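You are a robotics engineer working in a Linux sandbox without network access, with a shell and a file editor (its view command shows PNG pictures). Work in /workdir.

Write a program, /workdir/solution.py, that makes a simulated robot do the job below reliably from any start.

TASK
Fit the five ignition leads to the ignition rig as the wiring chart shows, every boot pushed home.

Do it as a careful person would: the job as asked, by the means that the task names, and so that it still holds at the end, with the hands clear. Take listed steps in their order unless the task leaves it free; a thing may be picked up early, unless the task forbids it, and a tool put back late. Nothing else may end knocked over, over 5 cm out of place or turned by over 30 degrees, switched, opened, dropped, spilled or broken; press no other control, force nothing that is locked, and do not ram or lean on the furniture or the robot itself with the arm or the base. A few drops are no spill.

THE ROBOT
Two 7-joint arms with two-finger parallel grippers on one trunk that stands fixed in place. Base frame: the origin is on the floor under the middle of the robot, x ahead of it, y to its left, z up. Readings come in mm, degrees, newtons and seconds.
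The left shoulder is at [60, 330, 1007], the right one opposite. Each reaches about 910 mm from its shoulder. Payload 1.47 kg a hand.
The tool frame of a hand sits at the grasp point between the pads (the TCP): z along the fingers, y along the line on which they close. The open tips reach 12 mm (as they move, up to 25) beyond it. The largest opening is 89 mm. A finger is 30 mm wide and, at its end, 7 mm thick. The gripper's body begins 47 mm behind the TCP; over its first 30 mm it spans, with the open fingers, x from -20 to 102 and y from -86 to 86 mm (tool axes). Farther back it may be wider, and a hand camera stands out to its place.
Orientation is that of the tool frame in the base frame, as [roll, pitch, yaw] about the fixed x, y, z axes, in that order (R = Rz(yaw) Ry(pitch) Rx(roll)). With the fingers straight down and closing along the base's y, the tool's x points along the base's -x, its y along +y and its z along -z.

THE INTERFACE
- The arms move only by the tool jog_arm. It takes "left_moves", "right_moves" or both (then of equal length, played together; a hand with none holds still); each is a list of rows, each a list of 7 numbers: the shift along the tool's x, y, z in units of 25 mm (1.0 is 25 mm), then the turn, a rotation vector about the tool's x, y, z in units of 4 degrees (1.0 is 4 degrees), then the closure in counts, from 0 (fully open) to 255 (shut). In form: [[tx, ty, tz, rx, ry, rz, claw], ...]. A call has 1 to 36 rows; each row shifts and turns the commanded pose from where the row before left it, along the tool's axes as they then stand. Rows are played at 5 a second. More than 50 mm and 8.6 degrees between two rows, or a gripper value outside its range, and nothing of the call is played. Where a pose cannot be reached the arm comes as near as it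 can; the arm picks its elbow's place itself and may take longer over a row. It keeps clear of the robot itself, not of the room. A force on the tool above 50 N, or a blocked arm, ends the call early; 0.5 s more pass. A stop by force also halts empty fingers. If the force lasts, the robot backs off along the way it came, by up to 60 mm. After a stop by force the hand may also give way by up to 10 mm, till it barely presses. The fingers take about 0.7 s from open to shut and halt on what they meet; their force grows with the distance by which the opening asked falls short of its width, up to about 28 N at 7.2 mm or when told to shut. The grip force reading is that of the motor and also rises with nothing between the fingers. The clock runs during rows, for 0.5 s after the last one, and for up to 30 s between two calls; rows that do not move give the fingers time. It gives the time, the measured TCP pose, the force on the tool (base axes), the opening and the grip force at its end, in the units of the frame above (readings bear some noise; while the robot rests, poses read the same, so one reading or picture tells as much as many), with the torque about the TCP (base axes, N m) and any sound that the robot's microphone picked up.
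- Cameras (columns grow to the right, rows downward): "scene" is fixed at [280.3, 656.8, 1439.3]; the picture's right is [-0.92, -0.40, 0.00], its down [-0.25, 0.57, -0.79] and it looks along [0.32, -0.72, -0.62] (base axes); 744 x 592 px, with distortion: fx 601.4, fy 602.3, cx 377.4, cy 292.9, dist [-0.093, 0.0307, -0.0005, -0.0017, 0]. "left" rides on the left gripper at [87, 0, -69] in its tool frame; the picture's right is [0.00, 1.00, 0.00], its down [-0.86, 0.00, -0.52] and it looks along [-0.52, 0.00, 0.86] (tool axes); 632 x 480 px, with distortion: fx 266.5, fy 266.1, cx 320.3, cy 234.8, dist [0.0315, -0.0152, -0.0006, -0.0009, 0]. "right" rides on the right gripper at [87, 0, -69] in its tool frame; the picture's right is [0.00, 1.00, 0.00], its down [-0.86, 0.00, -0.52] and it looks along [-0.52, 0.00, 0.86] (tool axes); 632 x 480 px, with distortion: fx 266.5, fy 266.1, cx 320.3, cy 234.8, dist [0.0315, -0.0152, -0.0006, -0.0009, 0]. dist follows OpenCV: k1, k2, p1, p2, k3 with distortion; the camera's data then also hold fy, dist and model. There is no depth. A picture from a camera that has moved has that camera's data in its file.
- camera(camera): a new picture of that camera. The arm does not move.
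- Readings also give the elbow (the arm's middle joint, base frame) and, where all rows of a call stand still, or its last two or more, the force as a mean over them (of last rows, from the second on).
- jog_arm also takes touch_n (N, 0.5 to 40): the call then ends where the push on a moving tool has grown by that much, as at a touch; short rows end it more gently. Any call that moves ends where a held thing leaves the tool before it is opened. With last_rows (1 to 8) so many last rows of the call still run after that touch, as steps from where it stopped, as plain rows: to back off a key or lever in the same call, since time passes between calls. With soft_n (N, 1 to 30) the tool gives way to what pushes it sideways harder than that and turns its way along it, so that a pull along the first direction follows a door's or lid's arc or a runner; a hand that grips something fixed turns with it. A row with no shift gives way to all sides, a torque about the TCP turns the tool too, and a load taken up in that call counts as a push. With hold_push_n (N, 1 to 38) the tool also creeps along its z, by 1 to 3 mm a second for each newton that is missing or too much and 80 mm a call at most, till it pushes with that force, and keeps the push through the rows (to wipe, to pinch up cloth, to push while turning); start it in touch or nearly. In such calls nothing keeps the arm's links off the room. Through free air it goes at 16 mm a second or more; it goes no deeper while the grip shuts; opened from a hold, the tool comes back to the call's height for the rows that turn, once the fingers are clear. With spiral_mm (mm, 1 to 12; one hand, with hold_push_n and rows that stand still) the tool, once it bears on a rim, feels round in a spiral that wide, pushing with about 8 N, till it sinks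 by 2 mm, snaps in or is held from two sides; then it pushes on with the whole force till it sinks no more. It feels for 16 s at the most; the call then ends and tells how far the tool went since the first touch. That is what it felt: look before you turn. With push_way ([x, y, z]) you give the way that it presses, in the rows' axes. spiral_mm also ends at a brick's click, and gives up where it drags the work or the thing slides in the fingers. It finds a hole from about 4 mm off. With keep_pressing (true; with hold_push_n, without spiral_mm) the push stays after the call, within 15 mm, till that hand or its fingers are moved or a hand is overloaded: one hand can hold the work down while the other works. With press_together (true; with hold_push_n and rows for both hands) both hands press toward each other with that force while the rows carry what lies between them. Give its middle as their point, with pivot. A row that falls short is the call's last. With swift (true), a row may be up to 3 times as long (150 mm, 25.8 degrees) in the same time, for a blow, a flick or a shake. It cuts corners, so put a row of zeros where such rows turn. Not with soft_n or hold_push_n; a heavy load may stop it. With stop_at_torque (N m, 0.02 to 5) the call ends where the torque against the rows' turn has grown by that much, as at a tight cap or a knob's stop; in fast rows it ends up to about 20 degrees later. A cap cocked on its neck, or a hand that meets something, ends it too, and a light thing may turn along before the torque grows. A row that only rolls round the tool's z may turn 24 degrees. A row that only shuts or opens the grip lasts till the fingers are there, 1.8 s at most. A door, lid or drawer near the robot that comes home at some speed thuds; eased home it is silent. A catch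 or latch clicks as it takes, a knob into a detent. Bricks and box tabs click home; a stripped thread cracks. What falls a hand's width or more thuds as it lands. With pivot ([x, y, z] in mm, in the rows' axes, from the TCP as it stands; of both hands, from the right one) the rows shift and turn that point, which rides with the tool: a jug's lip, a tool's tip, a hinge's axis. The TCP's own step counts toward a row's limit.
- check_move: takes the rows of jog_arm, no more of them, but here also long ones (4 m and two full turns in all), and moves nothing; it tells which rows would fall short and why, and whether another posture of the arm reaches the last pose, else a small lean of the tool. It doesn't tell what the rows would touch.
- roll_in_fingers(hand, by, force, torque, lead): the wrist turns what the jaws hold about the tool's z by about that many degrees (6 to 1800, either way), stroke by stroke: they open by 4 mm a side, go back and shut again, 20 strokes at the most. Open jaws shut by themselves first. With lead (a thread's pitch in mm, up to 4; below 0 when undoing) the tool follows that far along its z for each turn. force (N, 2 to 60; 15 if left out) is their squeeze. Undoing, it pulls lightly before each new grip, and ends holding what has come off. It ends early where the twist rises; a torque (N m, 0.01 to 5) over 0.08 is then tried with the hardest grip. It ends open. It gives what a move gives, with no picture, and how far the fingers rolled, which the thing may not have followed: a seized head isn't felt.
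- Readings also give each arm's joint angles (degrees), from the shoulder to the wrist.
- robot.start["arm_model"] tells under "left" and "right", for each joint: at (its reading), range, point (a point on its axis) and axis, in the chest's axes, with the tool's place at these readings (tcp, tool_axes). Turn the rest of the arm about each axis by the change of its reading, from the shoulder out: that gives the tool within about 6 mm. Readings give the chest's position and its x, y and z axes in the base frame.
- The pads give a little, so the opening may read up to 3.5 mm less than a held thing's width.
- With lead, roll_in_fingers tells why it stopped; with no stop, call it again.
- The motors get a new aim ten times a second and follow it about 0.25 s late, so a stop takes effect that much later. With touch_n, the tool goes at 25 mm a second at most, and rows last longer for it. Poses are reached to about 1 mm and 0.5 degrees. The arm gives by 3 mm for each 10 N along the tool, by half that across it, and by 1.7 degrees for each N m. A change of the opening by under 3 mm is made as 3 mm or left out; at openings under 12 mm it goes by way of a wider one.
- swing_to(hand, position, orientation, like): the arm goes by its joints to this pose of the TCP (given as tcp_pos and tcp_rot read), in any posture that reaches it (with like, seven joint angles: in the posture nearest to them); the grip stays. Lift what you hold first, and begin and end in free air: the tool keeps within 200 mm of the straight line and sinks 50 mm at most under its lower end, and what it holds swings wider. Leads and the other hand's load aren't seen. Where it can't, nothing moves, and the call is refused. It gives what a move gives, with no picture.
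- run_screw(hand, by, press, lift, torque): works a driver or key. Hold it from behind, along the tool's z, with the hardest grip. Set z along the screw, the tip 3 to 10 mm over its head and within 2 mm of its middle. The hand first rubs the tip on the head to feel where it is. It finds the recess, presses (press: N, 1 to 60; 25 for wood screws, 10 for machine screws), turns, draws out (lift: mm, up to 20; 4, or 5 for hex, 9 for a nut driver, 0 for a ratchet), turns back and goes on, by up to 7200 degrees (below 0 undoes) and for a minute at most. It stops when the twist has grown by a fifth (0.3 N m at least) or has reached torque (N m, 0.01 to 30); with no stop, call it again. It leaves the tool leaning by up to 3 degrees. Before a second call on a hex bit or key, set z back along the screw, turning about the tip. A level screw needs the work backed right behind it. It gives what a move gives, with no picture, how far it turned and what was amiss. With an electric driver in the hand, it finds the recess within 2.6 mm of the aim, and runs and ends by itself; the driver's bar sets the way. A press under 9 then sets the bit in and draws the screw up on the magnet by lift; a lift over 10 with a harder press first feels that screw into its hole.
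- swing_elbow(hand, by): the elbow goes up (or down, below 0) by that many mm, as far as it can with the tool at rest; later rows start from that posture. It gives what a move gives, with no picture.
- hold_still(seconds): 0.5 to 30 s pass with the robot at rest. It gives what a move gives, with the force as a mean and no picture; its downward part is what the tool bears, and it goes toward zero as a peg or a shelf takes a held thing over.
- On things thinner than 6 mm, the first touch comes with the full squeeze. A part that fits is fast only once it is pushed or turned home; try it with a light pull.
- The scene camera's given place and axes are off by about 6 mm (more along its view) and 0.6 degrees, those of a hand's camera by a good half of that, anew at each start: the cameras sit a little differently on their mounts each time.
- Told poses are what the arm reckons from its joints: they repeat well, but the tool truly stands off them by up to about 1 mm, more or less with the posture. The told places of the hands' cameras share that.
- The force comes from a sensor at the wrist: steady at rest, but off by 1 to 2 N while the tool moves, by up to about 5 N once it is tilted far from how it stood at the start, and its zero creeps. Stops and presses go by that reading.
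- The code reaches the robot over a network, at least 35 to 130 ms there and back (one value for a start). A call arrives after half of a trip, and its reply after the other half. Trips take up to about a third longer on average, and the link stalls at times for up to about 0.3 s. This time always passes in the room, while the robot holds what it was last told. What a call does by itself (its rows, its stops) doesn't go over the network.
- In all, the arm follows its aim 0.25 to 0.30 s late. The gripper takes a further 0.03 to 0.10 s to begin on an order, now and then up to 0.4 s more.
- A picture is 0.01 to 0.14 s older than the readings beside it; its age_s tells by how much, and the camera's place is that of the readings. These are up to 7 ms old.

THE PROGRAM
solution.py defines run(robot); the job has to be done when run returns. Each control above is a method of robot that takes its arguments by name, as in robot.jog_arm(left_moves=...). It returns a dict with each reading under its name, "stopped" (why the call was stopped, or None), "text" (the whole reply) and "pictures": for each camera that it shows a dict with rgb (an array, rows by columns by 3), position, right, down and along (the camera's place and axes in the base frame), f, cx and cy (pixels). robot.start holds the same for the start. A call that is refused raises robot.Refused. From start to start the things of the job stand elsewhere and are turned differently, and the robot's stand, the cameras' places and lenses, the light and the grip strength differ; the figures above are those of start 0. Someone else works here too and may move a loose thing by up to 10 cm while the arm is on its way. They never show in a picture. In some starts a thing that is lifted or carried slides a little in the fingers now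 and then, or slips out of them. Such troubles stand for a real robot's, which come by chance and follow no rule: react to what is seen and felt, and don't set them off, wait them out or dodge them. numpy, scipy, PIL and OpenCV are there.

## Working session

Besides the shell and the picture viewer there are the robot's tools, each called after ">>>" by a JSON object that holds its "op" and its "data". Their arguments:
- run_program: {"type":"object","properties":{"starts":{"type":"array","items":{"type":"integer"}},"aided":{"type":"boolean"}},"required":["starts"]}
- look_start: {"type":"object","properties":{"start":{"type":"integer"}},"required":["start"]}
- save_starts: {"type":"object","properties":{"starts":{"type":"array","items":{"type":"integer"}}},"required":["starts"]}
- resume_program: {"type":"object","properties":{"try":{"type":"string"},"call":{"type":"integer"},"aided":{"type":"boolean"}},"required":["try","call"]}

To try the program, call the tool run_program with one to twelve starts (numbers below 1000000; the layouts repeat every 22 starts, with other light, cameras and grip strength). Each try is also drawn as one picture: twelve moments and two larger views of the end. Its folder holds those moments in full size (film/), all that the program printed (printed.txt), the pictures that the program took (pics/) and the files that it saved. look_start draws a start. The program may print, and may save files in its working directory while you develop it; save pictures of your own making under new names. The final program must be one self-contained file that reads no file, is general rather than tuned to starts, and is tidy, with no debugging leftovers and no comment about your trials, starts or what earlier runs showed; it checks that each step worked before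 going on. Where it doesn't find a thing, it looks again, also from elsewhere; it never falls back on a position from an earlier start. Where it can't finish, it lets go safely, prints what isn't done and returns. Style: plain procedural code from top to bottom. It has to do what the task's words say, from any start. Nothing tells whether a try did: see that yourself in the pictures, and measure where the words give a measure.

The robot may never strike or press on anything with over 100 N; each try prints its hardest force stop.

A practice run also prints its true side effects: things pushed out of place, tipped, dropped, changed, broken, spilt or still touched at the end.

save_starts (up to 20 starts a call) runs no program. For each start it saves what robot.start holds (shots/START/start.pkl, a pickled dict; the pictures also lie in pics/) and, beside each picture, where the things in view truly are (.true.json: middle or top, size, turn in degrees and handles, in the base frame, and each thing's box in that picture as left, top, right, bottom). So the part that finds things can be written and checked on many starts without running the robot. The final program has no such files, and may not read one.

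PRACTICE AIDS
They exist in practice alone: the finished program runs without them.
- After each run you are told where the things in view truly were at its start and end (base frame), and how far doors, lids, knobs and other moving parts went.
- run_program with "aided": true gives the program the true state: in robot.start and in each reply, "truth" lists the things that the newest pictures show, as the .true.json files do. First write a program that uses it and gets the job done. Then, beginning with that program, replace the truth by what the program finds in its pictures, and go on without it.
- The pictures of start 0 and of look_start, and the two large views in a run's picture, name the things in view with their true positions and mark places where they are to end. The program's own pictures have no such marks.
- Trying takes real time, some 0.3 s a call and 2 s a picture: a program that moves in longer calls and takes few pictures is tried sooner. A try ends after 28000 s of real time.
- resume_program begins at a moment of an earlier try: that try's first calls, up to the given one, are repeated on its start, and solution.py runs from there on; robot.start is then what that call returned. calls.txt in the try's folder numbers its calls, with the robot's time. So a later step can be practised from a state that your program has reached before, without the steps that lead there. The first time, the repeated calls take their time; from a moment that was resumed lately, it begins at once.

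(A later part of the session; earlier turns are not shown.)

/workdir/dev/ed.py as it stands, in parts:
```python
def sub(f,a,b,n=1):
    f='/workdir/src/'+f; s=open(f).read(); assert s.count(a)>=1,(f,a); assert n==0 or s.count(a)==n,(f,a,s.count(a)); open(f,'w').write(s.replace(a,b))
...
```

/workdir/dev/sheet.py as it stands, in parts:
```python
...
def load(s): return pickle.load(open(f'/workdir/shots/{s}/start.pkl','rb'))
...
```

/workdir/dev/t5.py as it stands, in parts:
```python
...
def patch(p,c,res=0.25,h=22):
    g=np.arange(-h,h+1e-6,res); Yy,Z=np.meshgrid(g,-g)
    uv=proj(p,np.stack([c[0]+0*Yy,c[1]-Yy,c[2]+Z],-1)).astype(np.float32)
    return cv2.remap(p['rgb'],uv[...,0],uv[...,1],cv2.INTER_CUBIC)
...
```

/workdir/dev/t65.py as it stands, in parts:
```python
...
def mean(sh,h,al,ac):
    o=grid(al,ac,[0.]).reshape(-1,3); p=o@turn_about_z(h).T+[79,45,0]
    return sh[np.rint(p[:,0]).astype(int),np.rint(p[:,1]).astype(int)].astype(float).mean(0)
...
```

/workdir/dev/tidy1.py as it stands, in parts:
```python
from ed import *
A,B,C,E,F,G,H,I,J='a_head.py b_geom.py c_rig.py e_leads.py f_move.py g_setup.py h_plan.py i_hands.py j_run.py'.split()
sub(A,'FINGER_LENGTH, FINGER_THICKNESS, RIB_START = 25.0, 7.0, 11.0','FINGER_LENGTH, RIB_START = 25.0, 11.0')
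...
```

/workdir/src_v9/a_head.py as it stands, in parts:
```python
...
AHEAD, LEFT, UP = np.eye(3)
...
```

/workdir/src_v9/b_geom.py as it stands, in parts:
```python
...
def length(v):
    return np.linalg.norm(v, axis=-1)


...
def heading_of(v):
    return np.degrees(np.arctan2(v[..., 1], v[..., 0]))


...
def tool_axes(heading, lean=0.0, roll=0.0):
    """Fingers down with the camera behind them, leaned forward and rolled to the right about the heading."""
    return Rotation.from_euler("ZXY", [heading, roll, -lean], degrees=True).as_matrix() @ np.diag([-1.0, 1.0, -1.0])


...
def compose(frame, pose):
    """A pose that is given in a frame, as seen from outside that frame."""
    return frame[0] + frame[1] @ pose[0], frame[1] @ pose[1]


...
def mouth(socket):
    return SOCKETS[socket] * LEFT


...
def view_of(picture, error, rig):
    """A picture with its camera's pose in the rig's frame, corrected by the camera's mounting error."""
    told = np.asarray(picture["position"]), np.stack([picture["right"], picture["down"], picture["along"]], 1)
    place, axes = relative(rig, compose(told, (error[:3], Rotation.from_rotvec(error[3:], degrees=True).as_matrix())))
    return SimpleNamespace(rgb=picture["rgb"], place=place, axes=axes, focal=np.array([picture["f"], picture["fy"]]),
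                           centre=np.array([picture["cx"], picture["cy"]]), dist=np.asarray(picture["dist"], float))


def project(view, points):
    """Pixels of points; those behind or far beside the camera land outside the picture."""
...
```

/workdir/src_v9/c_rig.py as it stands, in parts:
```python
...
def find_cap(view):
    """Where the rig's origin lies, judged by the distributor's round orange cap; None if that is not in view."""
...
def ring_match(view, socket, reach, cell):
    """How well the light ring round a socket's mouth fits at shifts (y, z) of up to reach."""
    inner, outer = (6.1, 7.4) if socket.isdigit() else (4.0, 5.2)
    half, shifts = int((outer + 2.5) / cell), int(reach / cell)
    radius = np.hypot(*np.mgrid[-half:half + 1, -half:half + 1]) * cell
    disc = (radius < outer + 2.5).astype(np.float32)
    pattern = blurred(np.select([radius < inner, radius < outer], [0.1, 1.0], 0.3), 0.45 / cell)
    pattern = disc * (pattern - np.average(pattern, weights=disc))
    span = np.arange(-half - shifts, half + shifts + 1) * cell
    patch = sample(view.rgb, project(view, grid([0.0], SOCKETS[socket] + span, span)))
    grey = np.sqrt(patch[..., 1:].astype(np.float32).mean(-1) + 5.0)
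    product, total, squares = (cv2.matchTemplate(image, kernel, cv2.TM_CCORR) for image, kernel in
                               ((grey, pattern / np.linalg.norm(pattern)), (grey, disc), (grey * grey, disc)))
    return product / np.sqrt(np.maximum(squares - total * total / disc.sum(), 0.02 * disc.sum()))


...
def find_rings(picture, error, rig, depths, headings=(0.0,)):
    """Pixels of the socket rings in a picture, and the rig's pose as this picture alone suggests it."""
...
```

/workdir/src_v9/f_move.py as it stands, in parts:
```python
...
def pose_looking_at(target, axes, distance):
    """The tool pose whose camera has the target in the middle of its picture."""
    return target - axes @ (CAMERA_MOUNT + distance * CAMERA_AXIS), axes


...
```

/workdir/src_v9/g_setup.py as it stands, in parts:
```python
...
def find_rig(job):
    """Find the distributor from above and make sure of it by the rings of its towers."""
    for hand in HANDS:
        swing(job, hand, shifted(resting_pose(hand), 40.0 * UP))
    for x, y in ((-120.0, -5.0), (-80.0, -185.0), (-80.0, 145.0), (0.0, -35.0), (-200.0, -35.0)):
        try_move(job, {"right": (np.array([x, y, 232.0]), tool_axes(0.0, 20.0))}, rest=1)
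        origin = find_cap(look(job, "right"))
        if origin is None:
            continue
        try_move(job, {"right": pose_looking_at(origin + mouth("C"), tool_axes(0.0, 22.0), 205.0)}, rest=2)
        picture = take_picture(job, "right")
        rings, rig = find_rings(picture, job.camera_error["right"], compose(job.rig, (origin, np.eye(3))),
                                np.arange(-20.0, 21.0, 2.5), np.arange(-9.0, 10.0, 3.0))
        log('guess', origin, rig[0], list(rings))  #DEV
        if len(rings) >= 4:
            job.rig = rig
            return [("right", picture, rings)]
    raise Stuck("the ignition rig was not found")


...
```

```bash
cd /workdir && cat src/d_chart.py src/e_leads.py src/f_move.py
```

```text
def level_stretches(view, heading):
    """The ends (left, right) of the level red lines on a chart that stands behind the rig, turned by heading."""
    cell = 0.5
    sheet = grid([0.0], np.arange(380.0, -380.0, -cell), np.arange(80.0, -170.0, -cell)).transpose(1, 0, 2)
    axes = Rotation.from_euler("ZY", [heading, CHART_LEAN], degrees=True).as_matrix()
    colours = blurred(sample(view.rgb, project(view, CHART_CENTRE + sheet @ axes.T)), 1.0) + 1.0
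    paper = cv2.morphologyEx(colours, cv2.MORPH_CLOSE, np.ones((21, 1)))
    red, green, _ = np.moveaxis(colours / paper, -1, 0)
    ink = (paper[..., 2] > 0.65 * np.percentile(paper[..., 2], 85)) & (green < 0.8) & (red > 1.25 * green)
    level = cv2.morphologyEx(ink.astype(np.uint8), cv2.MORPH_OPEN, np.ones((1, 17)))
    level = cv2.morphologyEx(level, cv2.MORPH_CLOSE, np.ones((1, 29)))
    if 'save' in globals(): save('dbg%d' % heading, (level * 155 + ink * 100).astype(np.uint8))  #DEV
    return [(x * cell, (x + width) * cell) for x, y, width, height, _ in cv2.connectedComponentsWithStats(level)[2][1:]
            if width * cell > 45 and height < 10 + 0.08 * width and ink[y:y + height, x:x + width].any(0).mean() > 0.85]


def wiring_in(view):
    """The pairs (tower, cylinder) that the chart's red wires join, or None if they cannot be made out.

    Each wire drops from a cylinder, runs level and rises to a tower. The chart is drawn to scale, so the ends
    of the level stretches have to be spaced like the sockets.
    """
    places = np.array([SOCKETS[socket] for socket in "1234ABCD"])
    for heading in (0.0, 7.0, -7.0, 14.0, -14.0):
        wires = level_stretches(view, heading)
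        if len(wires) != 4:
            continue
        ends = np.sort(np.ravel(wires))
        miss = np.abs(np.polyval(np.polyfit(ends, places, 1), ends) - places).max()
        pairs = ["1234ABCD"[np.sum(ends < right)] + "1234ABCD"[np.sum(ends < left)] for left, right in wires]
        log('chart', heading, round(miss, 1), pairs)  #DEV
        if miss < 9.0 and all(tower.isalpha() and cylinder.isdigit() for tower, cylinder in pairs):
            return sorted(map(tuple, pairs))
    return None


# ---------------------------------------------------------------- seeing the leads

def bench_map(views):
    """The colour shares on the bench as seen from above, each cell from the camera that is nearest over it."""
    points = grid(MAP_X, MAP_Y, [MAP_HEIGHT])
    shares, nearest = np.zeros(points.shape[:2] + (8,), np.float32), np.full(points.shape[:2], np.inf)
    for view in views:
        distance = np.where(in_picture(view, points, 2), length(points - view.place), np.inf)
        shares[distance < nearest] = sample(view.shares, project(view, points))[distance < nearest]
        nearest = np.minimum(distance, nearest)
    return shares


def cells_of(points):
    """Row and column of points on the map of the bench."""
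    return (np.clip(np.rint(points[..., 0] - MAP_X[0]), 0, len(MAP_X) - 1).astype(int),
            np.clip(np.rint(points[..., 1] - MAP_Y[0]), 0, len(MAP_Y) - 1).astype(int))


def patch_mean(image, centres, headings, alongs, acrosses):
    """The mean of a map over points that are laid out along and across each heading from its centre."""
    offsets = grid(alongs, acrosses, [0.0]).reshape(-1, 3)
    points = (centres[..., None, :] + offsets[:, :1] * direction(headings)[..., None, :]
              + offsets[:, 1:2] * direction(headings + 90.0)[..., None, :])
    return image[cells_of(points)].mean(-1)


def boot_scores(shares, kind, centres, headings):
    """How much the map looks like a boot of this kind at each place, up to about 1."""
    brown, cable = shares[..., BROWN], shares[..., RED] + shares[..., BLUE]
    body = np.linspace(kind.rear + 2, kind.front - 2, 7)
    nose = np.linspace(kind.front + 3, kind.front + 10, 3)
    neck = np.linspace(kind.tail + 2, kind.rear - 5, 2)
    brass = patch_mean(shares[..., BRASS], centres, headings, nose, [-1.5, 1.5])
    return (0.55 * patch_mean(brown, centres, headings, body, np.linspace(2.5 - kind.radius, kind.radius - 2.5, 3))
            + 0.12 * patch_mean(brown, centres, headings, neck, [-1.5, 1.5])
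            + 0.18 * patch_mean(cable, centres, headings, kind.tail - np.array([3.0, 6.0, 10.0]), [-1.0, 1.0])
            + 0.15 * (brass if kind == SHORT else 1.0 - 2.0 * brass)
            - 0.25 * patch_mean(brown, centres, headings, nose, [-4.0, 0.0, 4.0])
            - 0.15 * patch_mean(brown, centres, headings, neck, [-7.5, 7.5])
            - 0.3 * patch_mean(brown, centres, headings, body, [-kind.radius - 2.5, kind.radius + 2.5]))


def colour_behind(shares, boot):
    """The colour of a boot's cable. Blue counts for more, as red cables cross it more often than the other way."""
    red, blue = (patch_mean(shares[..., channel], tail_of(boot), boot.heading + np.arange(-10.0, 11.0, 5.0),
                            -np.arange(2.0, 32.0), [-1.0, 1.0]).max() for channel in (RED, BLUE))
    return "blue" if 1.5 * blue > red else "red"


def find_boots(shares):
    """The loose boots on a map of the bench."""
    points = grid(MAP_X, MAP_Y, [MAP_HEIGHT])
    solid = (cv2.blur(shares[..., BROWN], (9, 9)) > 0.4) & (cv2.blur(shares[..., BROWN], (51, 51)) < 0.7)
    solid &= (points[..., 0] < 5.0) | (points[..., 1] < -190.0) | (points[..., 1] > 395.0)
    centres, headings = points[::2, ::2][solid[::2, ::2]], np.arange(-180.0, 180.0, 6.0)
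    scores = np.array([[boot_scores(shares, kind, centres, np.full(len(centres), heading)) for heading in headings]
                       for kind in (LONG, SHORT)])
    boots = []
    while scores.size and scores.max() > 0.62:
        kind, heading, centre = np.unravel_index(scores.argmax(), scores.shape)
        boot = SimpleNamespace(kind=(LONG, SHORT)[kind], centre=centres[centre].copy(),
                               heading=headings[heading], pitch=0.0)
        boot.centre[2] = BENCH + boot.kind.radius
        boot.colour = colour_behind(shares, boot)
        boot.score = scores.max()  #DEV
        boots.append(boot)
        along, across, _ = ((centres - boot.centre) @ turn_about_z(boot.heading)).T
        scores[..., (along > boot.kind.tail) & (along < boot.kind.tip) & (np.abs(across) < 11)] = 0.0
    return boots


def point_on(boot, along):
    return boot.centre + along * direction(boot.heading, boot.pitch)


def tail_of(boot):
    return point_on(boot, boot.kind.tail)


def trace_cable(shares, boot, other=None):
    """Follow a boot's cable along its shine, to the other boot if one is given. Gives the best way's cost and path."""
    wanted, own = CABLE_LENGTH[boot.colour], shares[..., CHANNEL[boot.colour]]
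    covered = np.clip(blurred(shares[..., :4].sum(-1), 1.3) - own, 0.0, 1.0)
    toll = 0.8 - 0.4 * own - 0.4 * shares[..., SHINE[boot.colour]] - 0.55 * covered
    bends = np.array([0.0, -3.5, 3.5, -8.0, 8.0, -14.0, 14.0])
    paths = tail_of(boot) + np.arange(-2.0, 3.0)[:, None, None] * direction(boot.heading + 90.0)
    headings, costs, ways = np.full(5, boot.heading + 180.0), np.zeros(5), []
    for count in range(1, int(wanted / PATH_STEP) + (10 if other else 1)):
        headings = (headings[:, None] + bends).ravel()
        ends = np.repeat(paths[:, -1], len(bends), 0) + PATH_STEP * direction(headings)
        costs = (costs[:, None] + (bends / 25.0) ** 2).ravel() + toll[cells_of(ends)]
        lacking = distances(ends, tail_of(other)[None]) + count * PATH_STEP - wanted if other else 0.0
        order = np.argsort(costs + (np.maximum(lacking, 0.0) / 10.0) ** 2)
        states = np.c_[ends[:, :2] / 2.0, headings / 10.0].round() @ [1e6, 1e3, 1.0]
        best = order[np.sort(np.unique(states[order], return_index=True)[1])[:1000]]
        paths = np.concatenate([paths[best // len(bends)], ends[best, None]], 1)
        headings, costs = headings[best], costs[best]
        if other:
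            totals = costs + ((count * PATH_STEP - wanted) / 8.0) ** 2
            totals += (length(paths[:, -1] - tail_of(other)) / 5.0) ** 2 + (wrap(headings - other.heading) / 25.0) ** 2
            ways.append((totals.min(), paths[totals.argmin()].copy()))
    return min(ways, key=lambda way: way[0], default=(costs[0], paths[0]))


def pair_up(shares, lefts, rights):
    """Group boots into leads, each with its ends by their side and the path of its cable from left to right."""
    ways = [[trace_cable(shares, left, right) for right in rights] for left in lefts]
    costs = np.array([[min(cost, 40.0) for cost, _ in row] for row in ways]).reshape(len(lefts), len(rights))
    pairs = [(row, column) for row, column in zip(*linear_sum_assignment(costs)) if costs[row, column] < 40.0]
    leads = [SimpleNamespace(colour=lefts[row].colour, ends={"left": lefts[row], "right": rights[column]},
                             path=ways[row][column][1]) for row, column in pairs]
    for side, ends, paired in (("left", lefts, [row for row, _ in pairs]),
                               ("right", rights, [column for _, column in pairs])):
        leads += [SimpleNamespace(colour=boot.colour, ends={side: boot},
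                                  path=trace_cable(shares, boot)[1][::int(SIDE[side])])
                  for index, boot in enumerate(ends) if index not in paired]
    return leads


def find_leads(shares, boots):
    """The leads that these boots belong to. If the one blue lead is seen whole, all other boots are on red ones."""
    blue = [boot for boot in boots if boot.colour == "blue" and boot.kind == SHORT]
    blue.sort(key=lambda boot: -boot.centre[1])
    split = 1 if len(blue) > 1 else sum(boot.heading > 0.0 for boot in blue)
    leads = pair_up(shares, blue[:split], blue[split:])
    if leads and len(leads[0].ends) == 2:
        del leads[1:]
        for boot in boots:
            boot.colour = "blue" if any(boot is end for end in leads[0].ends.values()) else "red"
    longs, shorts = ([boot for boot in boots if boot.colour == "red" and boot.kind == kind] for kind in (LONG, SHORT))
    return pair_up(shares, longs, shorts) + leads


def points_of(lead):
    """Points all along a lead, its boots included."""
    boots = [point_on(boot, np.arange(boot.kind.tail, boot.kind.tip, PATH_STEP)[:, None])
             for boot in lead.ends.values()]
    return np.vstack([lead.path] + boots)


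def distances(points, others):
    """How far each point lies from the nearest of the others, as seen from above."""
    return length(points[:, None, :2] - others[None, :, :2]).min(1)


def shaded_length(shares, lead, other):
    """How much of a lead's cable is hidden or dull next to another lead."""
    light = blurred(shares[..., SHINE[lead.colour]] + shares[..., GLOSS[lead.colour]], 1.0)[cells_of(lead.path)]
    dull = ramp(1.0 - light / max(np.percentile(light, 60), 0.1), 0.1, 0.3)
    return PATH_STEP * np.sum(dull * (distances(lead.path, points_of(other)) < 13.0))


def leads_above(shares, lead, leads):
    """About how many of the leads lie across this one: of two that cross, the lower is the more shaded."""
    return sum(ramp(shaded_length(shares, lead, other) - shaded_length(shares, other, lead), 1.0, 12.0)
               for other in leads)


def outline(view, boot):
    """Points just inside and just outside the outline of a boot's brown rubber, as this view sees it."""
    kind, axis = boot.kind, direction(boot.heading, boot.pitch)
    across = unit(np.cross(axis, view.place - boot.centre))
    facing = np.cross(across, axis)
    sides = [(along, kind.radius - 0.5) for along in np.linspace(kind.rear + 2, kind.front - 2, 8)]
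    sides += [(kind.tail + 2.5, 4.0), (kind.tail + 6.0, 4.3)]
    arcs = [(kind.front, kind.radius - 0.5, angle, 1.0) for angle in np.radians([-50, -33, -17, 0, 17, 33, 50])]
    arcs += [(kind.tail, CABLE.radius, angle, -1.0) for angle in np.radians([-40, -20, 0, 20, 40])]
    rows = [(along * axis + sign * radius * across, sign * across) for along, radius in sides for sign in (-1, 1)]
    rows += [(along * axis + radius * (np.cos(angle) * facing + np.sin(angle) * across), sign * axis)
             for along, radius, angle, sign in arcs]
    points, normals = map(np.array, zip(*rows))
    return boot.centre + np.stack([points - 1.2 * normals, points + 1.2 * normals])


def refine_boot(views, boot):
    """The boot's pose that fits its outline best in all these views, with the quality of that fit up to 1."""
    def placed(x):
        return SimpleNamespace(kind=boot.kind, colour=boot.colour, centre=boot.centre + x[:3],
                               heading=boot.heading + 2.0 * x[3], pitch=boot.pitch + 2.0 * x[4])

    def misfit(x, images):
        total = 0.0
        for view, image in zip(views, images):
            inside, outside = sample(image, project(view, outline(view, placed(x))))
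            total += np.mean(inside - outside) / len(views)
        return 0.0005 * (x[2] ** 2 + x[4] ** 2) - total

    x = np.zeros(5)
    for sigma, reach in ((3.0, 3.0), (0.8, 1.0)):
        images = [blurred(view.shares[..., BROWN], sigma) for view in views]
        options = {"initial_simplex": np.vstack([x, x + reach * np.eye(5)]), "xatol": 0.05, "fatol": 0.001}
        fit = minimize(misfit, x, args=(images,), method="Nelder-Mead", options=options)
        x = fit.x
    return placed(x), -fit.fun


def in_hand(grasp, along, up=0.0):
    """Points of a held part in the tool's frame: so far ahead of its centre and so far above its axis."""
    ahead, above = direction(180.0, grasp.lean + grasp.turn), direction(180.0, grasp.lean - 90.0)
    return grasp.offset + np.multiply.outer(along, ahead) + np.multiply.outer(up, above)


def edges_in_hand(view, pose, grasp):
    """The picture rows of three edges along a held boot: its rubber's rear end and both ends of its terminal."""
    kind = grasp.part.kind
    alongs = np.arange(kind.tail - 22.0, kind.tip + 42.0, 0.25)
    line = in_hand(grasp, alongs)[:, None] + np.outer(np.linspace(-1.5, 1.5, 5), LEFT)
    pixels = project(view, pose[0] + line @ pose[1].T)
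    colours = cv2.GaussianBlur(sample(view.rgb.astype(np.float32), pixels).mean(1), (1, 0), 2.5)
    red, green, blue = np.gradient(colours, axis=0).T
    tail = np.argmin((red if grasp.part.colour == "red" else blue) * (alongs < kind.rear + 10.0))
    front = np.argmax(green * (alongs > 0.0) * (alongs < kind.tip + 15.0))
    tip = np.argmin(green * (alongs > alongs[front]) * (alongs < alongs[front] + 30.0))
    return pixels[[tail, front, tip], 2, 1]


def correct_grasp(view, pose, grasp):
    """Bring a grasp's offset and lean in line with this view, as the boot may have tipped or slid in the fingers."""
    kind, seen = grasp.part.kind, edges_in_hand(view, pose, grasp)
    alongs = np.array([kind.tail, kind.front, kind.tip])
    ups = np.array([3.5, 5.2, 3.0] if grasp.turn else [CABLE.radius, kind.radius - 0.5, kind.terminal])

    def placed(x):
        trial = SimpleNamespace(offset=grasp.first_point + [x[0], 0.0, x[1]],
                                lean=grasp.first_lean + x[2], turn=grasp.turn)
        trial.offset = in_hand(trial, -grasp.along)
        return trial

    def misses(x):
        rows = project(view, pose[0] + in_hand(placed(x), alongs, ups) @ pose[1].T)[:, 1]
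        return np.r_[(rows - seen) / 0.5, x / [2.0, 1.3, 15.0]]

    fit = least_squares(misses, np.zeros(3))
    log('   INHAND', fit.x, round(fit.cost, 1))  #DEV
    grasp.misfit = fit.cost  #DEV
    if fit.cost < 40.0:
        grasp.offset, grasp.lean = placed(fit.x).offset, placed(fit.x).lean


# ---------------------------------------------------------------- moving the arms

def pose_of(job, hand):
    rotation = Rotation.from_euler("xyz", job.reading[hand + "_tcp_rot"], degrees=True)
    return relative(job.rig, (np.array(job.reading[hand + "_tcp_pos"], float), rotation.as_matrix()))


def force_on(job, hand):
    return job.rig[1].T @ np.array(job.reading[hand + "_contact_force"], float)


def rows_along(track, opening):
    """Rows that lead along a track, each point of which is a place followed by heading, lean and roll."""
    poses = [(point[:3], tool_axes(*point[3:])) for point in track]
    steps = [relative(pose, following) for pose, following in zip(poses, poses[1:])]
    return [[*(shift / 25.0).tolist(), *(Rotation.from_matrix(turn).as_rotvec(degrees=True) / 4.0).tolist(),
             255.0 * (1.0 - opening / FULL_OPENING)] for shift, turn in steps]


def play(job, rows, **options):
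    """Play rows for one hand or both. True if nothing stopped them; a Setback if a hand lost what it held."""
    for first in range(0, max(map(len, rows.values())), 36):
        job.reading = job.robot.jog_arm(**{hand + "_moves": rows[hand][first:first + 36] for hand in rows}, **options)
        trace(job, rows, options)  #DEV
        job.snaps += "snap" in job.reading["text"]
        lost = [hand for hand, grasp in job.held.items() if job.reading[hand + "_width"] < 0.8 * grasp.part.kind.radius]
        for hand in lost:
            del job.held[hand]
        if lost:
            raise Setback(f"the lead slipped out of the {lost[0]} hand")
        if job.reading["stopped"]:
            return False
    return True


def try_move(job, goals, step=45.0, rest=0, **options):
    """Move hands together, each straight to its goal. True if they got there."""
    ways = {hand: np.array([np.r_[place, tool_angles(hand, axes)] for place, axes in (pose_of(job, hand), goal)])
            for hand, goal in goals.items()}
    count = max(max(length((end - start)[:3]) / step, length((end - start)[3:]) / 7.0) for start, end in ways.values())
    weights = np.r_[0.4, np.ones(int(np.ceil(count))), 0.4] if count > 1 else np.ones(1)
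    shares = np.r_[0.0, np.cumsum(weights) / weights.sum(), np.ones(rest)]
    rows = {hand: rows_along(start + np.outer(shares, end - start), job.opening[hand])
            for hand, (start, end) in ways.items()}
    return play(job, rows, **options) and all(
        length(pose_of(job, hand)[0] - place) < 8.0 and angle_between(pose_of(job, hand)[1], axes) < 4.0
        for hand, (place, axes) in goals.items())


def move(job, goals, **options):
    if not try_move(job, goals, **options):
        raise Setback(job.reading["stopped"] or "an arm fell short of its goal")


def nudge(job, hand, shift, **options):
    return try_move(job, {hand: shifted(pose_of(job, hand), shift)}, **options)


def set_opening(job, hand, opening):
    job.opening[hand] = opening
    nudge(job, hand, np.zeros(3), rest=1)


def swing(job, hand, pose):
    """Bring an empty hand that is in free air to a pose, with its arm's joints far from their ends."""
    place, axes = compose(job.rig, pose)
    try:
        job.reading = job.robot.swing_to(hand=hand, position=place.tolist(), like=EASY_JOINTS,
                                         orientation=Rotation.from_matrix(axes).as_euler("xyz", degrees=True).tolist())
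        trace(job, [hand], {})  #DEV
    except job.robot.Refused as refusal:  #DEV
        log('REFUSED', refusal); try_move(job, {hand: pose})  #DEV
    except job.robot.Refused:
        try_move(job, {hand: pose})


def shed_cable(job, hand):
    """If a cable clings to the empty hand, give way to it sideways until it drops off."""
    for _ in range(4):
        if length(force_on(job, hand)) > 3.5:
            nudge(job, hand, 15.0 * unit(force_on(job, hand) * [1.0, 1.0, 0.0]), step=5.0, touch_n=5.0)


def withdraw(job, hand):
    """Draw an empty hand back along its fingers, lift it over the rig and take it to its resting pose."""
    if pose_of(job, hand)[0][2] < 50.0:
        nudge(job, hand, -28.0 * pose_of(job, hand)[1][:, 2], step=15.0)
        if pose_of(job, hand)[0][2] < 45.0:
            nudge(job, hand, (60.0 - pose_of(job, hand)[0][2]) * UP, step=25.0)
        shed_cable(job, hand)
    job.opening[hand] = FULL_OPENING
    arrived = try_move(job, {hand: resting_pose(hand)})
    joints = job.reading[hand + "_joint angles"]
    if not arrived or abs(joints[2]) > 45.0 or joints[6] > 0.0:
        swing(job, hand, resting_pose(hand))


def look(job, hand):
    view = view_of(take_picture(job, hand), job.camera_error[hand], job.rig)
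    view.shares = colour_shares(view.rgb, bench_colour(view))
    return view


def take_picture(job, hand):
    return keep(job, hand, job.robot.camera(camera=hand))  #DEV
    return job.robot.camera(camera=hand)["pictures"][hand]


def pose_looking_at(target, axes, distance):
    """The tool pose whose camera has the target in the middle of its picture."""
    return target - axes @ (CAMERA_MOUNT + distance * CAMERA_AXIS), axes


def pose_over(hand, x, y):
    """The tool pose whose camera looks down on the bench from high over this spot."""
    axes = tool_axes(8.0 * SIDE[hand], -8.0)
    return np.array([x, y, 271.0]) - axes @ CAMERA_MOUNT, axes


def resting_pose(hand):
    return pose_over(hand, -200.0, 100.0 + 330.0 * SIDE[hand])
```

```bash
cd /workdir && cp -r src src_v10 && cd dev && cat > p_tmp.py <<'E'
from ed import *
sub('c_rig.py',"int((outer + 2.5) / cell)","int((outer + 2.0) / cell)")
sub('c_rig.py',"(radius < outer + 2.5)","(radius < outer + 2.0)")
sub('c_rig.py',"[0.1, 1.0], 0.3), 0.45 / cell)","[0.1, 1.0], 0.2), 0.6 / cell)")
sub('c_rig.py',"np.sqrt(patch[..., 1:].astype(np.float32).mean(-1) + 5.0)","np.sqrt(patch[..., 1].astype(np.float32) + 5.0)")
sub('g_setup.py',"""    for x, y in ((-120.0, -5.0), (-80.0, -185.0), (-80.0, 145.0), (0.0, -35.0), (-200.0, -35.0)):
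""","""    for x, y, lean, distance in ((-120, -5, 22, 205), (-80, -185, 30, 175), (-80, 145, 14, 195),
                                 (0, -35, 36, 165), (-200, -35, 22, 180)):
""")
sub('g_setup.py',"tool_axes(0.0, 22.0), 205.0)","tool_axes(0.0, lean), distance)")
E
python3 p_tmp.py && cat > t73.py <<'E'
from lib import *
for l,d in ((22,205),(30,175),(14,195),(36,165),(22,180),(38,150),(8,185)): print(l,d,pose_looking_at(mouth('C'),tool_axes(0,l),d)[0])
R=[r for r in pickle.load(open('/tmp/rings.pkl','rb')) if r['first']]
import multiprocessing as mp
def f(r):
    origin=find_cap(view_of(r['prev'],r['error0'],r['rig0']))
    if origin is None: return r['run'],None
    rings,rig=find_rings(r['picture'],r['error0'],compose(r['rig0'],(origin,np.eye(3))),np.arange(-20.0, 21.0, 2.5), np.arange(-9.0, 10.0, 3.0))
    v=view_of(r['picture'],r['error'],r['rig'])
    return r['run'],len(rings),(rig[0]-r['rig'][0]).round(0),round(float(heading_of(rig[1]@AHEAD))),round(max([float(length(project(v,mouth(s))-p)) for s,p in rings.items()],default=-1),1)
with mp.Pool(2) as p:
    for x in p.map(f,R): print(*x)
E
time python3 t73.py; ls ../shots | sort -n | tr '\n' ' '
```

```text
22 205 [-57.6  -30.    91.35]
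30 175 [-43.47 -30.    68.  ]
14 195 [-37.24 -30.    91.43]
36 165 [-41.13 -30.    59.21]
22 180 [-37.59 -30.    76.38]
38 150 [-29.15 -30.    52.42]
8 185 [-21.15 -30.    87.08]
009_start44 7 [ 1. -1.  0.] 0 0.5
009_start61 6 [ 0.  3. -0.] 0 0.3
010_start45 7 [-3. -1.  1.] 0 0.4
010_start46 7 [-0. -0. -8.] 0 0.4
014_start47 7 [-7.  1.  3.] 0 0.4
014_start48 7 [-2.  1. -0.] 0 0.3
010_start49 7 [-4.  4.  1.] 0 0.3
010_start50 7 [-6. -5. -7.] 0 0.2
010_start51 7 [ 1. -0. -5.] 0 0.4
010_start52 7 [-0. -2. -1.] 0 0.4
014_start53 7 [-6.  1. -0.] 0 0.3
010_start54 7 [ 8. -2. -4.] 0 0.5
011_start55 7 [ 6. -2. -2.] 0 0.6
014_start56 7 [-7. -3. -3.] 0 0.2
014_start57 7 [ 3. -1. -7.] 0 0.3
011_start58 7 [ 5.  4. -4.] 0 0.4
011_start59 7 [-1.  1. -2.] 0 0.5
011_start60 7 [-0. -1. -1.] 0 0.3
011_start62 7 [-1. -2.  1.] 0 0.4
011_start63 7 [-3.  2. -1.] 0 0.4
011_start64 7 [-4. -1. -1.] 0 0.3
014_start65 7 [ 5.  5. -4.] 0 0.4
016_start66 7 [ 1. -7. -2.] 0 0.2
016_start67 7 [-0.  2. -1.] 0 0.6
016_start68 7 [-4. -6.  3.] 0 0.2
016_start69 7 [-5.  2. -2.] 0 0.5
016_start70 7 [ 7. -4. -4.] 0 0.2
016_start71 7 [-4.  2.  5.] 0 0.5
016_start72 7 [ 0. -3.  2.] 0 0.3
016_start73 7 [-5. -5. -1.] 0 0.5
016_start74 7 [ 1. -1. -3.] 0 0.4
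016_start75 7 [ 3.  0. -6.] 0 0.3
016_start76 7 [-3. -2.  0.] 0 0.2
016_start77 7 [-5.  5. -1.] 0 0.8
017_start78 7 [ 1. -1. -7.] 0 0.4
017_start83 6 [-0. -4.  2.] 0 0.5
018_start105 6 [ 0. -5.  1.] 0 0.4
018_start79 7 [-4.  0.  2.] 0 0.3
018_start80 7 [-1.  1.  2.] 0 0.3
018_start81 7 [-3. -1.  1.] 0 0.5
019_start82 7 [-3. -0.  1.] 0 0.6
019_start82 7 [-5. -1.  3.] 0 0.4
019_start82 7 [-3. -1.  1.] 0 0.5
019_start82 7 [-5. -1.  3.] 0 0.3
019_start84 7 [ 2.  4. -1.] 0 0.5
020_start106 7 [-4. -2. -2.] 0 0.2
020_start85 7 [ 9.  1. -3.] 0 0.3
020_start86 7 [3. 1. 3.] 0 0.7
020_start87 7 [ 2. -3. -0.] 0 0.5
020_start93 7 [ 7. -4. -3.] 0 0.2
020_start94 7 [-4.  2. -0.] 0 0.4
025_start90 7 [ 0. -2. -4.] 0 0.3
025_start91 7 [ 3.  5. -5.] 0 0.3
025_start95 7 [-3. -2. -6.] 0 0.4
028_start110 7 [ 2.  2. -5.] 0 0.3
028_start111 7 [-2. -1.  2.] 0 0.4
028_start112 7 [-2. -1. -0.] 0 0.4
028_start113 7 [-7. -0.  1.] 0 0.3
028_start114 7 [-8.  0. -0.] 0 0.4
028_start115 7 [-2.  0. -0.] 0 0.3
031_start116 7 [ 1. -2. -4.] 0 0.4
031_start117 7 [ 4. -0. -2.] 0 0.4
031_start118 7 [-3.  6. -1.] 0 0.2
031_start119 7 [-4.  1. -2.] 0 0.4
031_start120 7 [ 2. -1. -6.] 0 0.3
031_start137 7 [-4. -5. -0.] 0 0.2
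032_start121 7 [-4.  4. -3.] 0 0.2
032_start122 7 [-6.  1. -2.] 0 0.2
032_start122 7 [-8. -0. -1.] 0 0.5
032_start122 7 [-6.  1. -2.] 0 0.3
032_start122 7 [-8. -0. -1.] 0 0.3
032_start123 7 [-1.  1. -0.] 0 0.5
032_start124 7 [ 5. -0. -5.] 0 0.2
032_start125 7 [ 2. -1. -2.] 0 0.4
032_start142 7 [-4. -0. -1.] 0 0.5
033_start126 6 [ 3.  0. -2.] 0 0.3
033_start127 6 [-3. -3.  2.] 0 0.3
033_start128 7 [-4.  2. -0.] 0 0.3
033_start129 7 [-3. -3. -2.] 0 0.2
033_start130 7 [ 1.  0. -2.] 0 0.4
033_start131 7 [-9. -2.  2.] 0 0.8
041_start154 7 [ 0. -1.  0.] 0 0.2
041_start155 7 [-1.  1. -6.] 0 0.3
041_start156 7 [ 7. -3. -5.] 0 0.5
041_start157 7 [ 1. -5. -5.] 0 0.4
041_start158 7 [-1.  2. -1.] 0 0.3
041_start161 7 [ 1.  4. -2.] 0 0.2
041_start165 7 [-0. -2. -2.] 0 0.4
041_start167 7 [ 2. -0. -1.] 0 0.5
041_start172 7 [ 1. -2. -3.] 0 0.4
041_start182 7 [-0.  0.  2.] 0 0.4
041_start189 7 [-1. -2.  5.] 0 0.3
041_start194 7 [ 1. -5. -4.] 0 0.2
042_start162 7 [-1.  0. -1.] 0 0.4
042_start163 7 [-4. -1. -0.] 0 0.2
042_start166 7 [-0. -0. -2.] 0 0.2
042_start168 7 [-2. -2.  2.] 0 0.7
042_start169 7 [ 1.  3. -5.] 0 0.3
042_start170 7 [0. 0. 0.] 0 1.4
042_start170 7 [0. 0. 0.] 0 1.2
042_start170 6 [0. 0. 1.] 0 0.8
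042_start170 7 [0. 0. 1.] 0 1.7
042_start170 7 [-2. -1.  2.] 0 1.8
042_start171 6 [ 2. -4. -3.] 0 0.2
042_start173 7 [ 0. -2. -2.] 0 0.2
042_start174 7 [-3. -2.  2.] 0 0.3
042_start175 7 [-3.  5.  4.] 0 0.6
042_start186 7 [ 1.  2. -7.] 0 0.3
042_start203 7 [ 3.  1. -4.] 0 0.3
0 1 2 3 4 5 6 7 8 9 10 11 12 13 14 15 16 17 18 19 20 21 22 23 24 25 26 27 28 29 30 31 32 33 34 35 36 37 38 39 
real	0m39.257s
user	1m13.021s
sys	0m0.988s
```

```bash
cd /workdir && cat src/i_hands.py
```

```text
# ---------------------------------------------------------------- taking and laying down

def sight_boot(job, view, expected):
    """The expected boot as this view shows it, and the heights of things round it."""
    shares = bench_map([view])
    boots = find_boots(shares)
    for boot in boots:
        if (boot.kind == expected.kind and length(boot.centre - expected.centre) < 16.0
                and abs(wrap(boot.heading - expected.heading)) < 30.0):
            return boot, height_map(job, shares, boots)
    raise Setback("a boot is no longer where it was seen")


def hover(job, grasp):
    """Look at a part from just above its grasp. An arm that gets there twisted starts afresh from its resting pose."""
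    place, axes = grasp.pose
    move(job, {grasp.hand: (place - 60.0 * axes[:, 2], axes)}, rest=1)
    if abs(job.reading[grasp.hand + "_joint angles"][2]) > 85.0:
        withdraw(job, grasp.hand)
        move(job, {grasp.hand: (place - 60.0 * axes[:, 2], axes)}, rest=1)
    return look(job, grasp.hand)


def aim_at_boot(job, grasp, socket):
    """Look closely at a boot from two sides and choose the grasp anew."""
    hand, boot, heading = grasp.hand, grasp.part, grasp.part.heading + grasp.turn
    for roll in np.array([-26.0, -20.0, 26.0]) * np.copysign(1.0, direction(heading + 90.0)[0]):
        pose = pose_looking_at(boot.centre, tool_axes(heading, -8.0, roll), 250.0)
        if reach_to_spare(job, hand, pose) > 20.0 and clearance(pose, FULL_OPENING, job.seated) > 15.0:
            break
    try_move(job, {hand: pose}, rest=1)
    side_view = look(job, hand)
    boot, _ = sight_boot(job, side_view, boot)
    near_view = hover(job, grasp)
    boot, heights = sight_boot(job, near_view, boot)
    boot, quality = refine_boot([side_view, near_view], boot)
    log_truth(job, 'quality %.2f' % quality, boot)  #DEV
    if boot.centre[2] < BENCH + boot.kind.radius + 2.0:
        boot.centre[2], boot.pitch = BENCH + boot.kind.radius, 0.0
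    return best_grasp(job, hand, boot, heights, socket) if quality > 0.45 else None


def aim_at_cable(job, grasp):
    """Look closely at a piece of cable and choose the grasp anew. Loops over it are judged from high above."""
    piece, shares = grasp.part, bench_map([hover(job, grasp)])
    places = piece.centre + np.arange(-8.0, 9.0)[:, None] * direction(piece.heading + 90.0)
    headings, own = piece.heading + np.arange(-24.0, 25.0, 4.0), blurred(shares[..., CHANNEL[piece.colour]], 2.0)
    seen = np.array([patch_mean(own, places, heading, np.arange(-16.0, 17.0, 2.0), [0.0]) for heading in headings])
    heading, place = np.unravel_index(seen.argmax(), seen.shape)
    piece = piece_of_cable(piece.colour, places[place], headings[heading])
    heights = job.heights if under_loops(piece.centre, job.seated) > 0.0 else height_map(job, shares, [])
    return best_grasp(job, grasp.hand, piece, heights) if seen.max() > 0.6 else None


def close_on(job, grasp):
    """Come down on a part along the fingers and grip it."""
    hand, (place, axes), radius = grasp.hand, grasp.pose, grasp.part.kind.radius
    log('   GRASP', hand, radius, 'along', grasp.along, 'turn', grasp.turn, 'lean', grasp.lean, 'roll', grasp.roll, 'depth', round(grasp.depth, 1))  #DEV
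    job.opening[hand] = grasp.opening
    move(job, {hand: (place - 28.0 * axes[:, 2], axes)}, step=20.0, rest=1)
    if not try_move(job, {hand: grasp.pose}, step=3.0, touch_n=3.0):
        if (place - pose_of(job, hand)[0]) @ axes[:, 2] > max(2.5, grasp.depth - 2.0):
            raise Setback("a finger came down on something")
        nudge(job, hand, -0.8 * axes[:, 2])
    set_opening(job, hand, 0.0)
    if not radius < job.reading[hand + "_width"] < 2 * radius + 1.5:
        set_opening(job, hand, grasp.opening)
        raise Setback("the fingers missed the lead")
    place, axes = pose_of(job, hand)
    grasp.offset = (grasp.part.centre - place) @ axes * [1.0, 0.0, 1.0] - [0.0, 0.0, 1.0]
    grasp.first_point, grasp.first_lean = in_hand(grasp, grasp.along), grasp.lean
    job.held[hand] = grasp


def pick(job, grasp, socket=None):
    """Take a loose boot or a piece of cable off the bench. The place counts as a failure until that has worked."""
    job.failures.append(grasp.part.centre)
    grasp = aim_at_cable(job, grasp) if grasp.part.kind == CABLE else aim_at_boot(job, grasp, socket)
    if grasp is None:
        raise Setback("the lead does not lie free")
    close_on(job, grasp)
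    job.failures.pop()


def held_point(job, hand, along=0.0):
    """Where the point lies that is so far ahead of the held part's centre."""
    place, axes = pose_of(job, hand)
    return place + axes @ in_hand(job.held[hand], along)


def lifted(job, hand, height=CARRY_HEIGHT):
    return shifted(pose_of(job, hand), (height - held_point(job, hand)[2]) * UP)


def release(job, hand):
    """Let go, opening no wider than the neighbouring sockets allow."""
    set_opening(job, hand, 2 * job.held.pop(hand).part.kind.radius + 3.5)


def lay_down(job, hand):
    """Lower the held part until it or the fingers touch, and let go."""
    try_move(job, {hand: lifted(job, hand, BENCH + job.held[hand].part.kind.radius + 1.0)}, step=5.0, touch_n=3.0)
    release(job, hand)


def carry_to(job, hand, place, heading, height):
    """Drag the held part at this height to a place on the bench, turning the short way round, and lay it down there."""
    grasp, side, now = job.held[hand], SIDE[hand], tool_angles(hand, pose_of(job, hand)[1])[0]
    heading = side * np.clip(side * (now + wrap(heading + grasp.turn - now)), -15.0, 300.0) - grasp.turn
    low = pose_holding(grasp, np.r_[place[:2], BENCH + 28.0], heading)
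    high = shifted(low, (height - BENCH - 28.0) * (UP - 0.35 * direction(heading)))
    try_move(job, {hand: lifted(job, hand, height)}, step=5.0, touch_n=8.0)
    if try_move(job, {hand: high}, step=5.0, touch_n=8.0):
        try_move(job, {hand: low}, step=5.0, touch_n=5.0)
    lay_down(job, hand)


def shift_lead(job, shift):
    log('   SHIFT', round(shift.cost, 1), shift.grasp.hand, shift.grasp.part.colour, shift.grasp.part.kind.radius, shift.grasp.part.centre, '->', shift.place, round(shift.heading), round(shift.height))  #DEV
    job.shifts += 1
    pick(job, shift.grasp)
    carry_to(job, shift.grasp.hand, shift.place, shift.heading, shift.height)


def lay_out(job, hand):
    """Lift a lead by the held boot until it hangs free, set its far end down beyond the loops and lay it straight.

    Where loops may lie over it, it is first drawn out sideways. A red lead is let go only once its far boot is seen
    in place.
    """
    grasp, other = job.held[hand], OTHER[hand]
    colour, span = grasp.part.colour, SPAN[grasp.part.colour]
    outward = 1.0 if colour == "blue" and grasp.turn else SIDE[hand]
    landing = np.array([-175.0, LANDINGS[colour][outward > 0.0], BENCH])
    stations = [(landing + [20.0, outward * beyond, height], roll) for beyond, height, roll in
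                ((0.5 * span, span + 10.0, 40.0), (75.0, span, 40.0),
                 (0.6 * span, 0.7 * span, 10.0), (span - 40.0, 100.0, 0.0))]
    if job.seated - {grasp.socket} and outward == SIDE[hand]:
        stations.insert(0, (np.array([-215.0, 110.0 + 630.0 * outward, 120.0]), 0.0))
    log('   LAYOUT', hand, colour, grasp.turn, held_point(job, hand), landing)  #DEV
    withdraw(job, other)
    try_move(job, {other: shifted(resting_pose(other), 60.0 * SIDE[other] * LEFT)})
    try_move(job, {hand: lifted(job, hand)}, step=5.0, touch_n=8.0)
    for _ in range(3):
        for place, roll in stations:
            try_move(job, {hand: pose_holding(grasp, place, 90.0 * outward, -roll * SIDE[hand])}, step=5.0, touch_n=8.0)
        if colour == "blue" or any(length(boot.centre - landing) < 80.0
                                   for boot in find_boots(bench_map([look(job, other)]))):
            break
        log('   LAYOUT again')  #DEV
    carry_to(job, hand, landing + outward * span * LEFT, 90.0 * outward, CARRY_HEIGHT)


def hoist(job, grasp):
    log('   HOIST', grasp.hand, grasp.part.centre)  #DEV
    job.shifts += 1
    pick(job, grasp)
    lay_out(job, grasp.hand)


def fetch(job, grasp, anchor):
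    """Swing a cable that hangs from the anchor socket over the edge back on to the bench, nearly taut to stay there."""
    hand, tail = grasp.hand, mouth(anchor) - 45.0 * AHEAD
    log('   FETCH', grasp.part.centre, grasp.part.heading)  #DEV
    pick(job, grasp)
    place = tail + min(length((grasp.part.centre - tail)[:2]) + 7.0, 250.0) * direction(133.0 * SIDE[hand])
    carry_to(job, hand, place, 97.0 * SIDE[hand], BENCH + 115.0)


def draw_back(job, hand):
    """Draw the held boot straight back until its tip is clear of the sockets."""
    for _ in range(3):
        inside = held_point(job, hand, job.held[hand].part.kind.tip)[0] + 11.0
        if inside > 3.0:
            nudge(job, hand, -min(inside, 40.0) * AHEAD, step=1.5)


def put_away(job, hand):
    """Let go of the lead safely: where it is, if that is just over the bench, or else out in the open."""
    grasp = job.held[hand]
    if held_point(job, hand)[2] < BENCH + 35.0 or grasp.part.kind == CABLE:
        return lay_down(job, hand)
    draw_back(job, hand)
    anchors = job.seated & set(job.sockets.values()) - {grasp.socket}
    if anchors or len(job.held) == 2:
        return carry_to(job, hand, *spot_aside(job, grasp, anchors), CARRY_HEIGHT)
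    lay_out(job, hand)


# ---------------------------------------------------------------- plugging in

def feel_for_socket(job, hand):
    """Move the held boot on until it touches. An early touch shows that it has slid away from the hand's camera."""
    grasp = job.held[hand]
    nudge(job, hand, max(5.0 - held_point(job, hand, grasp.part.kind.tip)[0], 0.0) * AHEAD, step=1.5, touch_n=5.0)
    early, sight = -held_point(job, hand, grasp.part.kind.tip)[0], grasp.offset - CAMERA_MOUNT
    if early > 1.0:
        log('   EARLY', early)  #DEV
        slide = early * sight / (pose_of(job, hand)[1] @ sight)[0]
        grasp.offset, grasp.first_point = grasp.offset + slide, grasp.first_point + slide


def push_home(job, hand, socket):
    """Push the held boot on, giving way sideways, until it snaps in or is stuck. Gives how far it lacks of home."""
    kind, unloaded, snaps = job.held[hand].part.kind, force_on(job, hand), job.snaps
    axes, full = pose_of(job, hand)[1], kind.tip - kind.front
    feel_for_socket(job, hand)
    aim, trend, depths = pose_of(job, hand)[0], np.zeros(3), []
    for _ in range(30):
        force = force_on(job, hand) - unloaded
        depths.append(held_point(job, hand, kind.tip)[0])
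        log('      push', round(depths[-1], 1), force)  #DEV
        on_rim = depths[-1] < 5.0 and depths[-1] - depths[-3:][0] < 0.6
        if job.snaps > snaps or -force[0] > (14.0 if on_rim else 42.0) or depths[-1] > full + 4.0:
            break
        give = force * [0.0, 0.15, 0.28]
        trend += 0.4 * give
        step = give + trend + (2.0 if -force[0] < 33.0 else 1.3) * AHEAD
        aim = aim + step
        if not try_move(job, {hand: (pose_of(job, hand)[0] + step, axes)}):
            aim = pose_of(job, hand)[0]
            break
    nudge(job, hand, pose_of(job, hand)[0] - aim)
    log('      unloaded', force_on(job, hand) - unloaded)  #DEV
    if job.snaps > snaps:
        job.snapped.add(socket)
    return full - depths[-1]


def line_up(job, hand, socket):
    """Hold the boot level before its socket, going by how the camera sees it in the hand. Gives that pose."""
    grasp, kind = job.held[hand], kind_for(socket)

    def pose_before():
        home = home_pose(job, grasp, socket, least_reach=2.0)
        if home is None:
            raise Setback(f"socket {socket} is out of reach with this grip")
        return shifted(home, (kind.front - kind.tip - 11.0) * AHEAD + kind.sag * UP)

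    if held_point(job, hand)[2] > 20.0:
        move(job, {hand: shifted(pose_before(), CARRY_HEIGHT * UP)}, step=25.0)
    for _ in range(3):
        move(job, {hand: pose_before()}, step=5.0, rest=1, touch_n=6.0)
        lean = grasp.lean
        correct_grasp(look(job, hand), pose_of(job, hand), grasp)
        log_held(job, hand, 'before')  #DEV
        if abs(grasp.lean - lean) < 3.0:
            break
    return pose_before()


def insert(job, hand, socket):
    """Push the held boot into its socket until it snaps home. If it meets the rim, aim a little off and try again."""
    job.held[hand].socket = socket
    for attempt, (left, up) in enumerate(AIMS):
        aim = shifted(line_up(job, hand, socket), np.array([6.0, left, up]))
        move(job, {hand: aim}, step=3.0, rest=1, touch_n=15.0)
        job.seated.add(socket)
        lacking = push_home(job, hand, socket)
        if socket in job.snapped or (attempt >= 2 and lacking < 3.0):
            log('   INSERT', socket, left, up, pose_of(job, hand)[0] - (home_pose(job, job.held[hand], socket) or [0])[0], force_on(job, hand))  #DEV
            release(job, hand)
            withdraw(job, hand)
            job.shifts = job.pushes[socket] = 0
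            return
        log('   MISSED', socket, left, up)  #DEV
        draw_back(job, hand)
    raise Setback(f"the boot did not go into socket {socket}")


def take_seated(job, hand, socket, colour, out=0.0):
    """Grip the boot that sits in a socket, standing out by so much."""
    kind = kind_for(socket)
    centre = mouth(socket) - (kind.front + out) * AHEAD
    boot = SimpleNamespace(kind=kind, colour=colour, centre=centre, heading=0.0, pitch=0.0)
    for lean in (0.0, 10.0, 20.0):
        grasp = grasp_on(hand, boot, kind.grip - 1.0, lean, 0.0, job.heights * 0.0)
        home = home_pose(job, grasp, socket)
        if home:
            grasp.pose, grasp.opening = shifted(home, UP - out * AHEAD), grasp.opening - 3.0
            job.opening[hand], grasp.socket = grasp.opening, socket
            move(job, {hand: shifted(grasp.pose, -70.0 * home[1][:, 2])})
            close_on(job, grasp)
            return
    raise Setback(f"the boot in socket {socket} is out of reach")


def unplug(job, hand, socket, colour):
    """Pull out the one seated boot of a lead, and lay the whole lead out in the open."""
    take_seated(job, hand, socket, colour)
    job.snapped.discard(socket)
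    draw_back(job, hand)
    lay_out(job, hand)


def goes_taut(job, sockets):
    """Draw the two ends of a red lead apart, held or seated: only the ends of one and the same lead stop that."""
    def tail(hand):
        kind = kind_for(sockets[hand])
        if hand in job.held:
            return held_point(job, hand, kind.tail)
        return mouth(sockets[hand]) + (kind.tail - kind.front) * AHEAD

    hand, other = HANDS if "left" in job.held else HANDS[::-1]
    if other not in job.held:
        move(job, {hand: lifted(job, hand)}, step=5.0, touch_n=8.0)
        heading = 102.0 * SIDE[hand]
        spot = tail(other) + (CABLE_LENGTH["red"] - 25.0) * direction(heading) + CARRY_HEIGHT * UP
        try_move(job, {hand: pose_holding(job.held[hand], spot, heading)}, step=5.0, touch_n=5.0)
    apart = tail(hand) - tail(other)
    nudge(job, hand, (CABLE_LENGTH["red"] + 12.0 - length(apart)) * unit(apart),
          step=1.5 if length(apart) > 440.0 else 4.0, touch_n=4.0)
    log('   TAUT', round(length(apart), 1), round(length(tail(hand) - tail(other)), 1), bool(job.reading["stopped"]))  #DEV
    return bool(job.reading["stopped"])


def fit_red(job, sockets, grasps):
    """Take the loose ends of a red lead, make sure that they belong together, and plug them in."""
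    for hand, grasp in grasps.items():
        pick(job, grasp, sockets[hand])
    move(job, {hand: shifted(pose_of(job, hand), 20.0 * UP - 2.0 * SIDE[hand] * LEFT) for hand in grasps}, step=10.0)
    if not goes_taut(job, sockets):
        for hand in grasps:
            nudge(job, hand, min(450.0 - held_point(job, hand)[1], 0.0) * LEFT, step=5.0, touch_n=8.0)
            job.failures.append(held_point(job, hand))
            job.strangers.append(held_point(job, hand))
            lay_down(job, hand)
        raise Setback("two boots turned out not to belong to one lead")
    move(job, {hand: shifted(lifted(job, hand), -30.0 * SIDE[hand] * LEFT) for hand in grasps}, step=20.0)
    if len(grasps) == 2:
        near = mouth(sockets["right"]) + CARRY_HEIGHT * UP
        move(job, {"right": pose_holding(job.held["right"], near - 70.0 * AHEAD, 0.0),
                   "left": pose_holding(job.held["left"], near + [-125.0, 340.0, 0.0], 45.0)}, step=25.0)
    for hand in sorted(grasps, reverse=True):
        insert(job, hand, sockets[hand])


def fit_blue(job, socket, grasp, lead):
    """Take one end of the blue lead and plug it in. A loose far end is first drawn along, lest it be swept outward."""
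    hand, before = grasp.hand, mouth(socket) + [-75.0, -25.0, CARRY_HEIGHT]
    pick(job, grasp, socket)
    move(job, {hand: lifted(job, hand)}, step=5.0, touch_n=8.0)
    if len(lead.ends) == 2 and job.held[hand].turn:
        heading = heading_of(before - lead.path[-1])
        move(job, {hand: pose_holding(job.held[hand], before, heading)}, step=5.0, touch_n=8.0)
    move(job, {hand: pose_holding(job.held[hand], before, 0.0)}, step=5.0, touch_n=8.0)
    insert(job, hand, socket)
```

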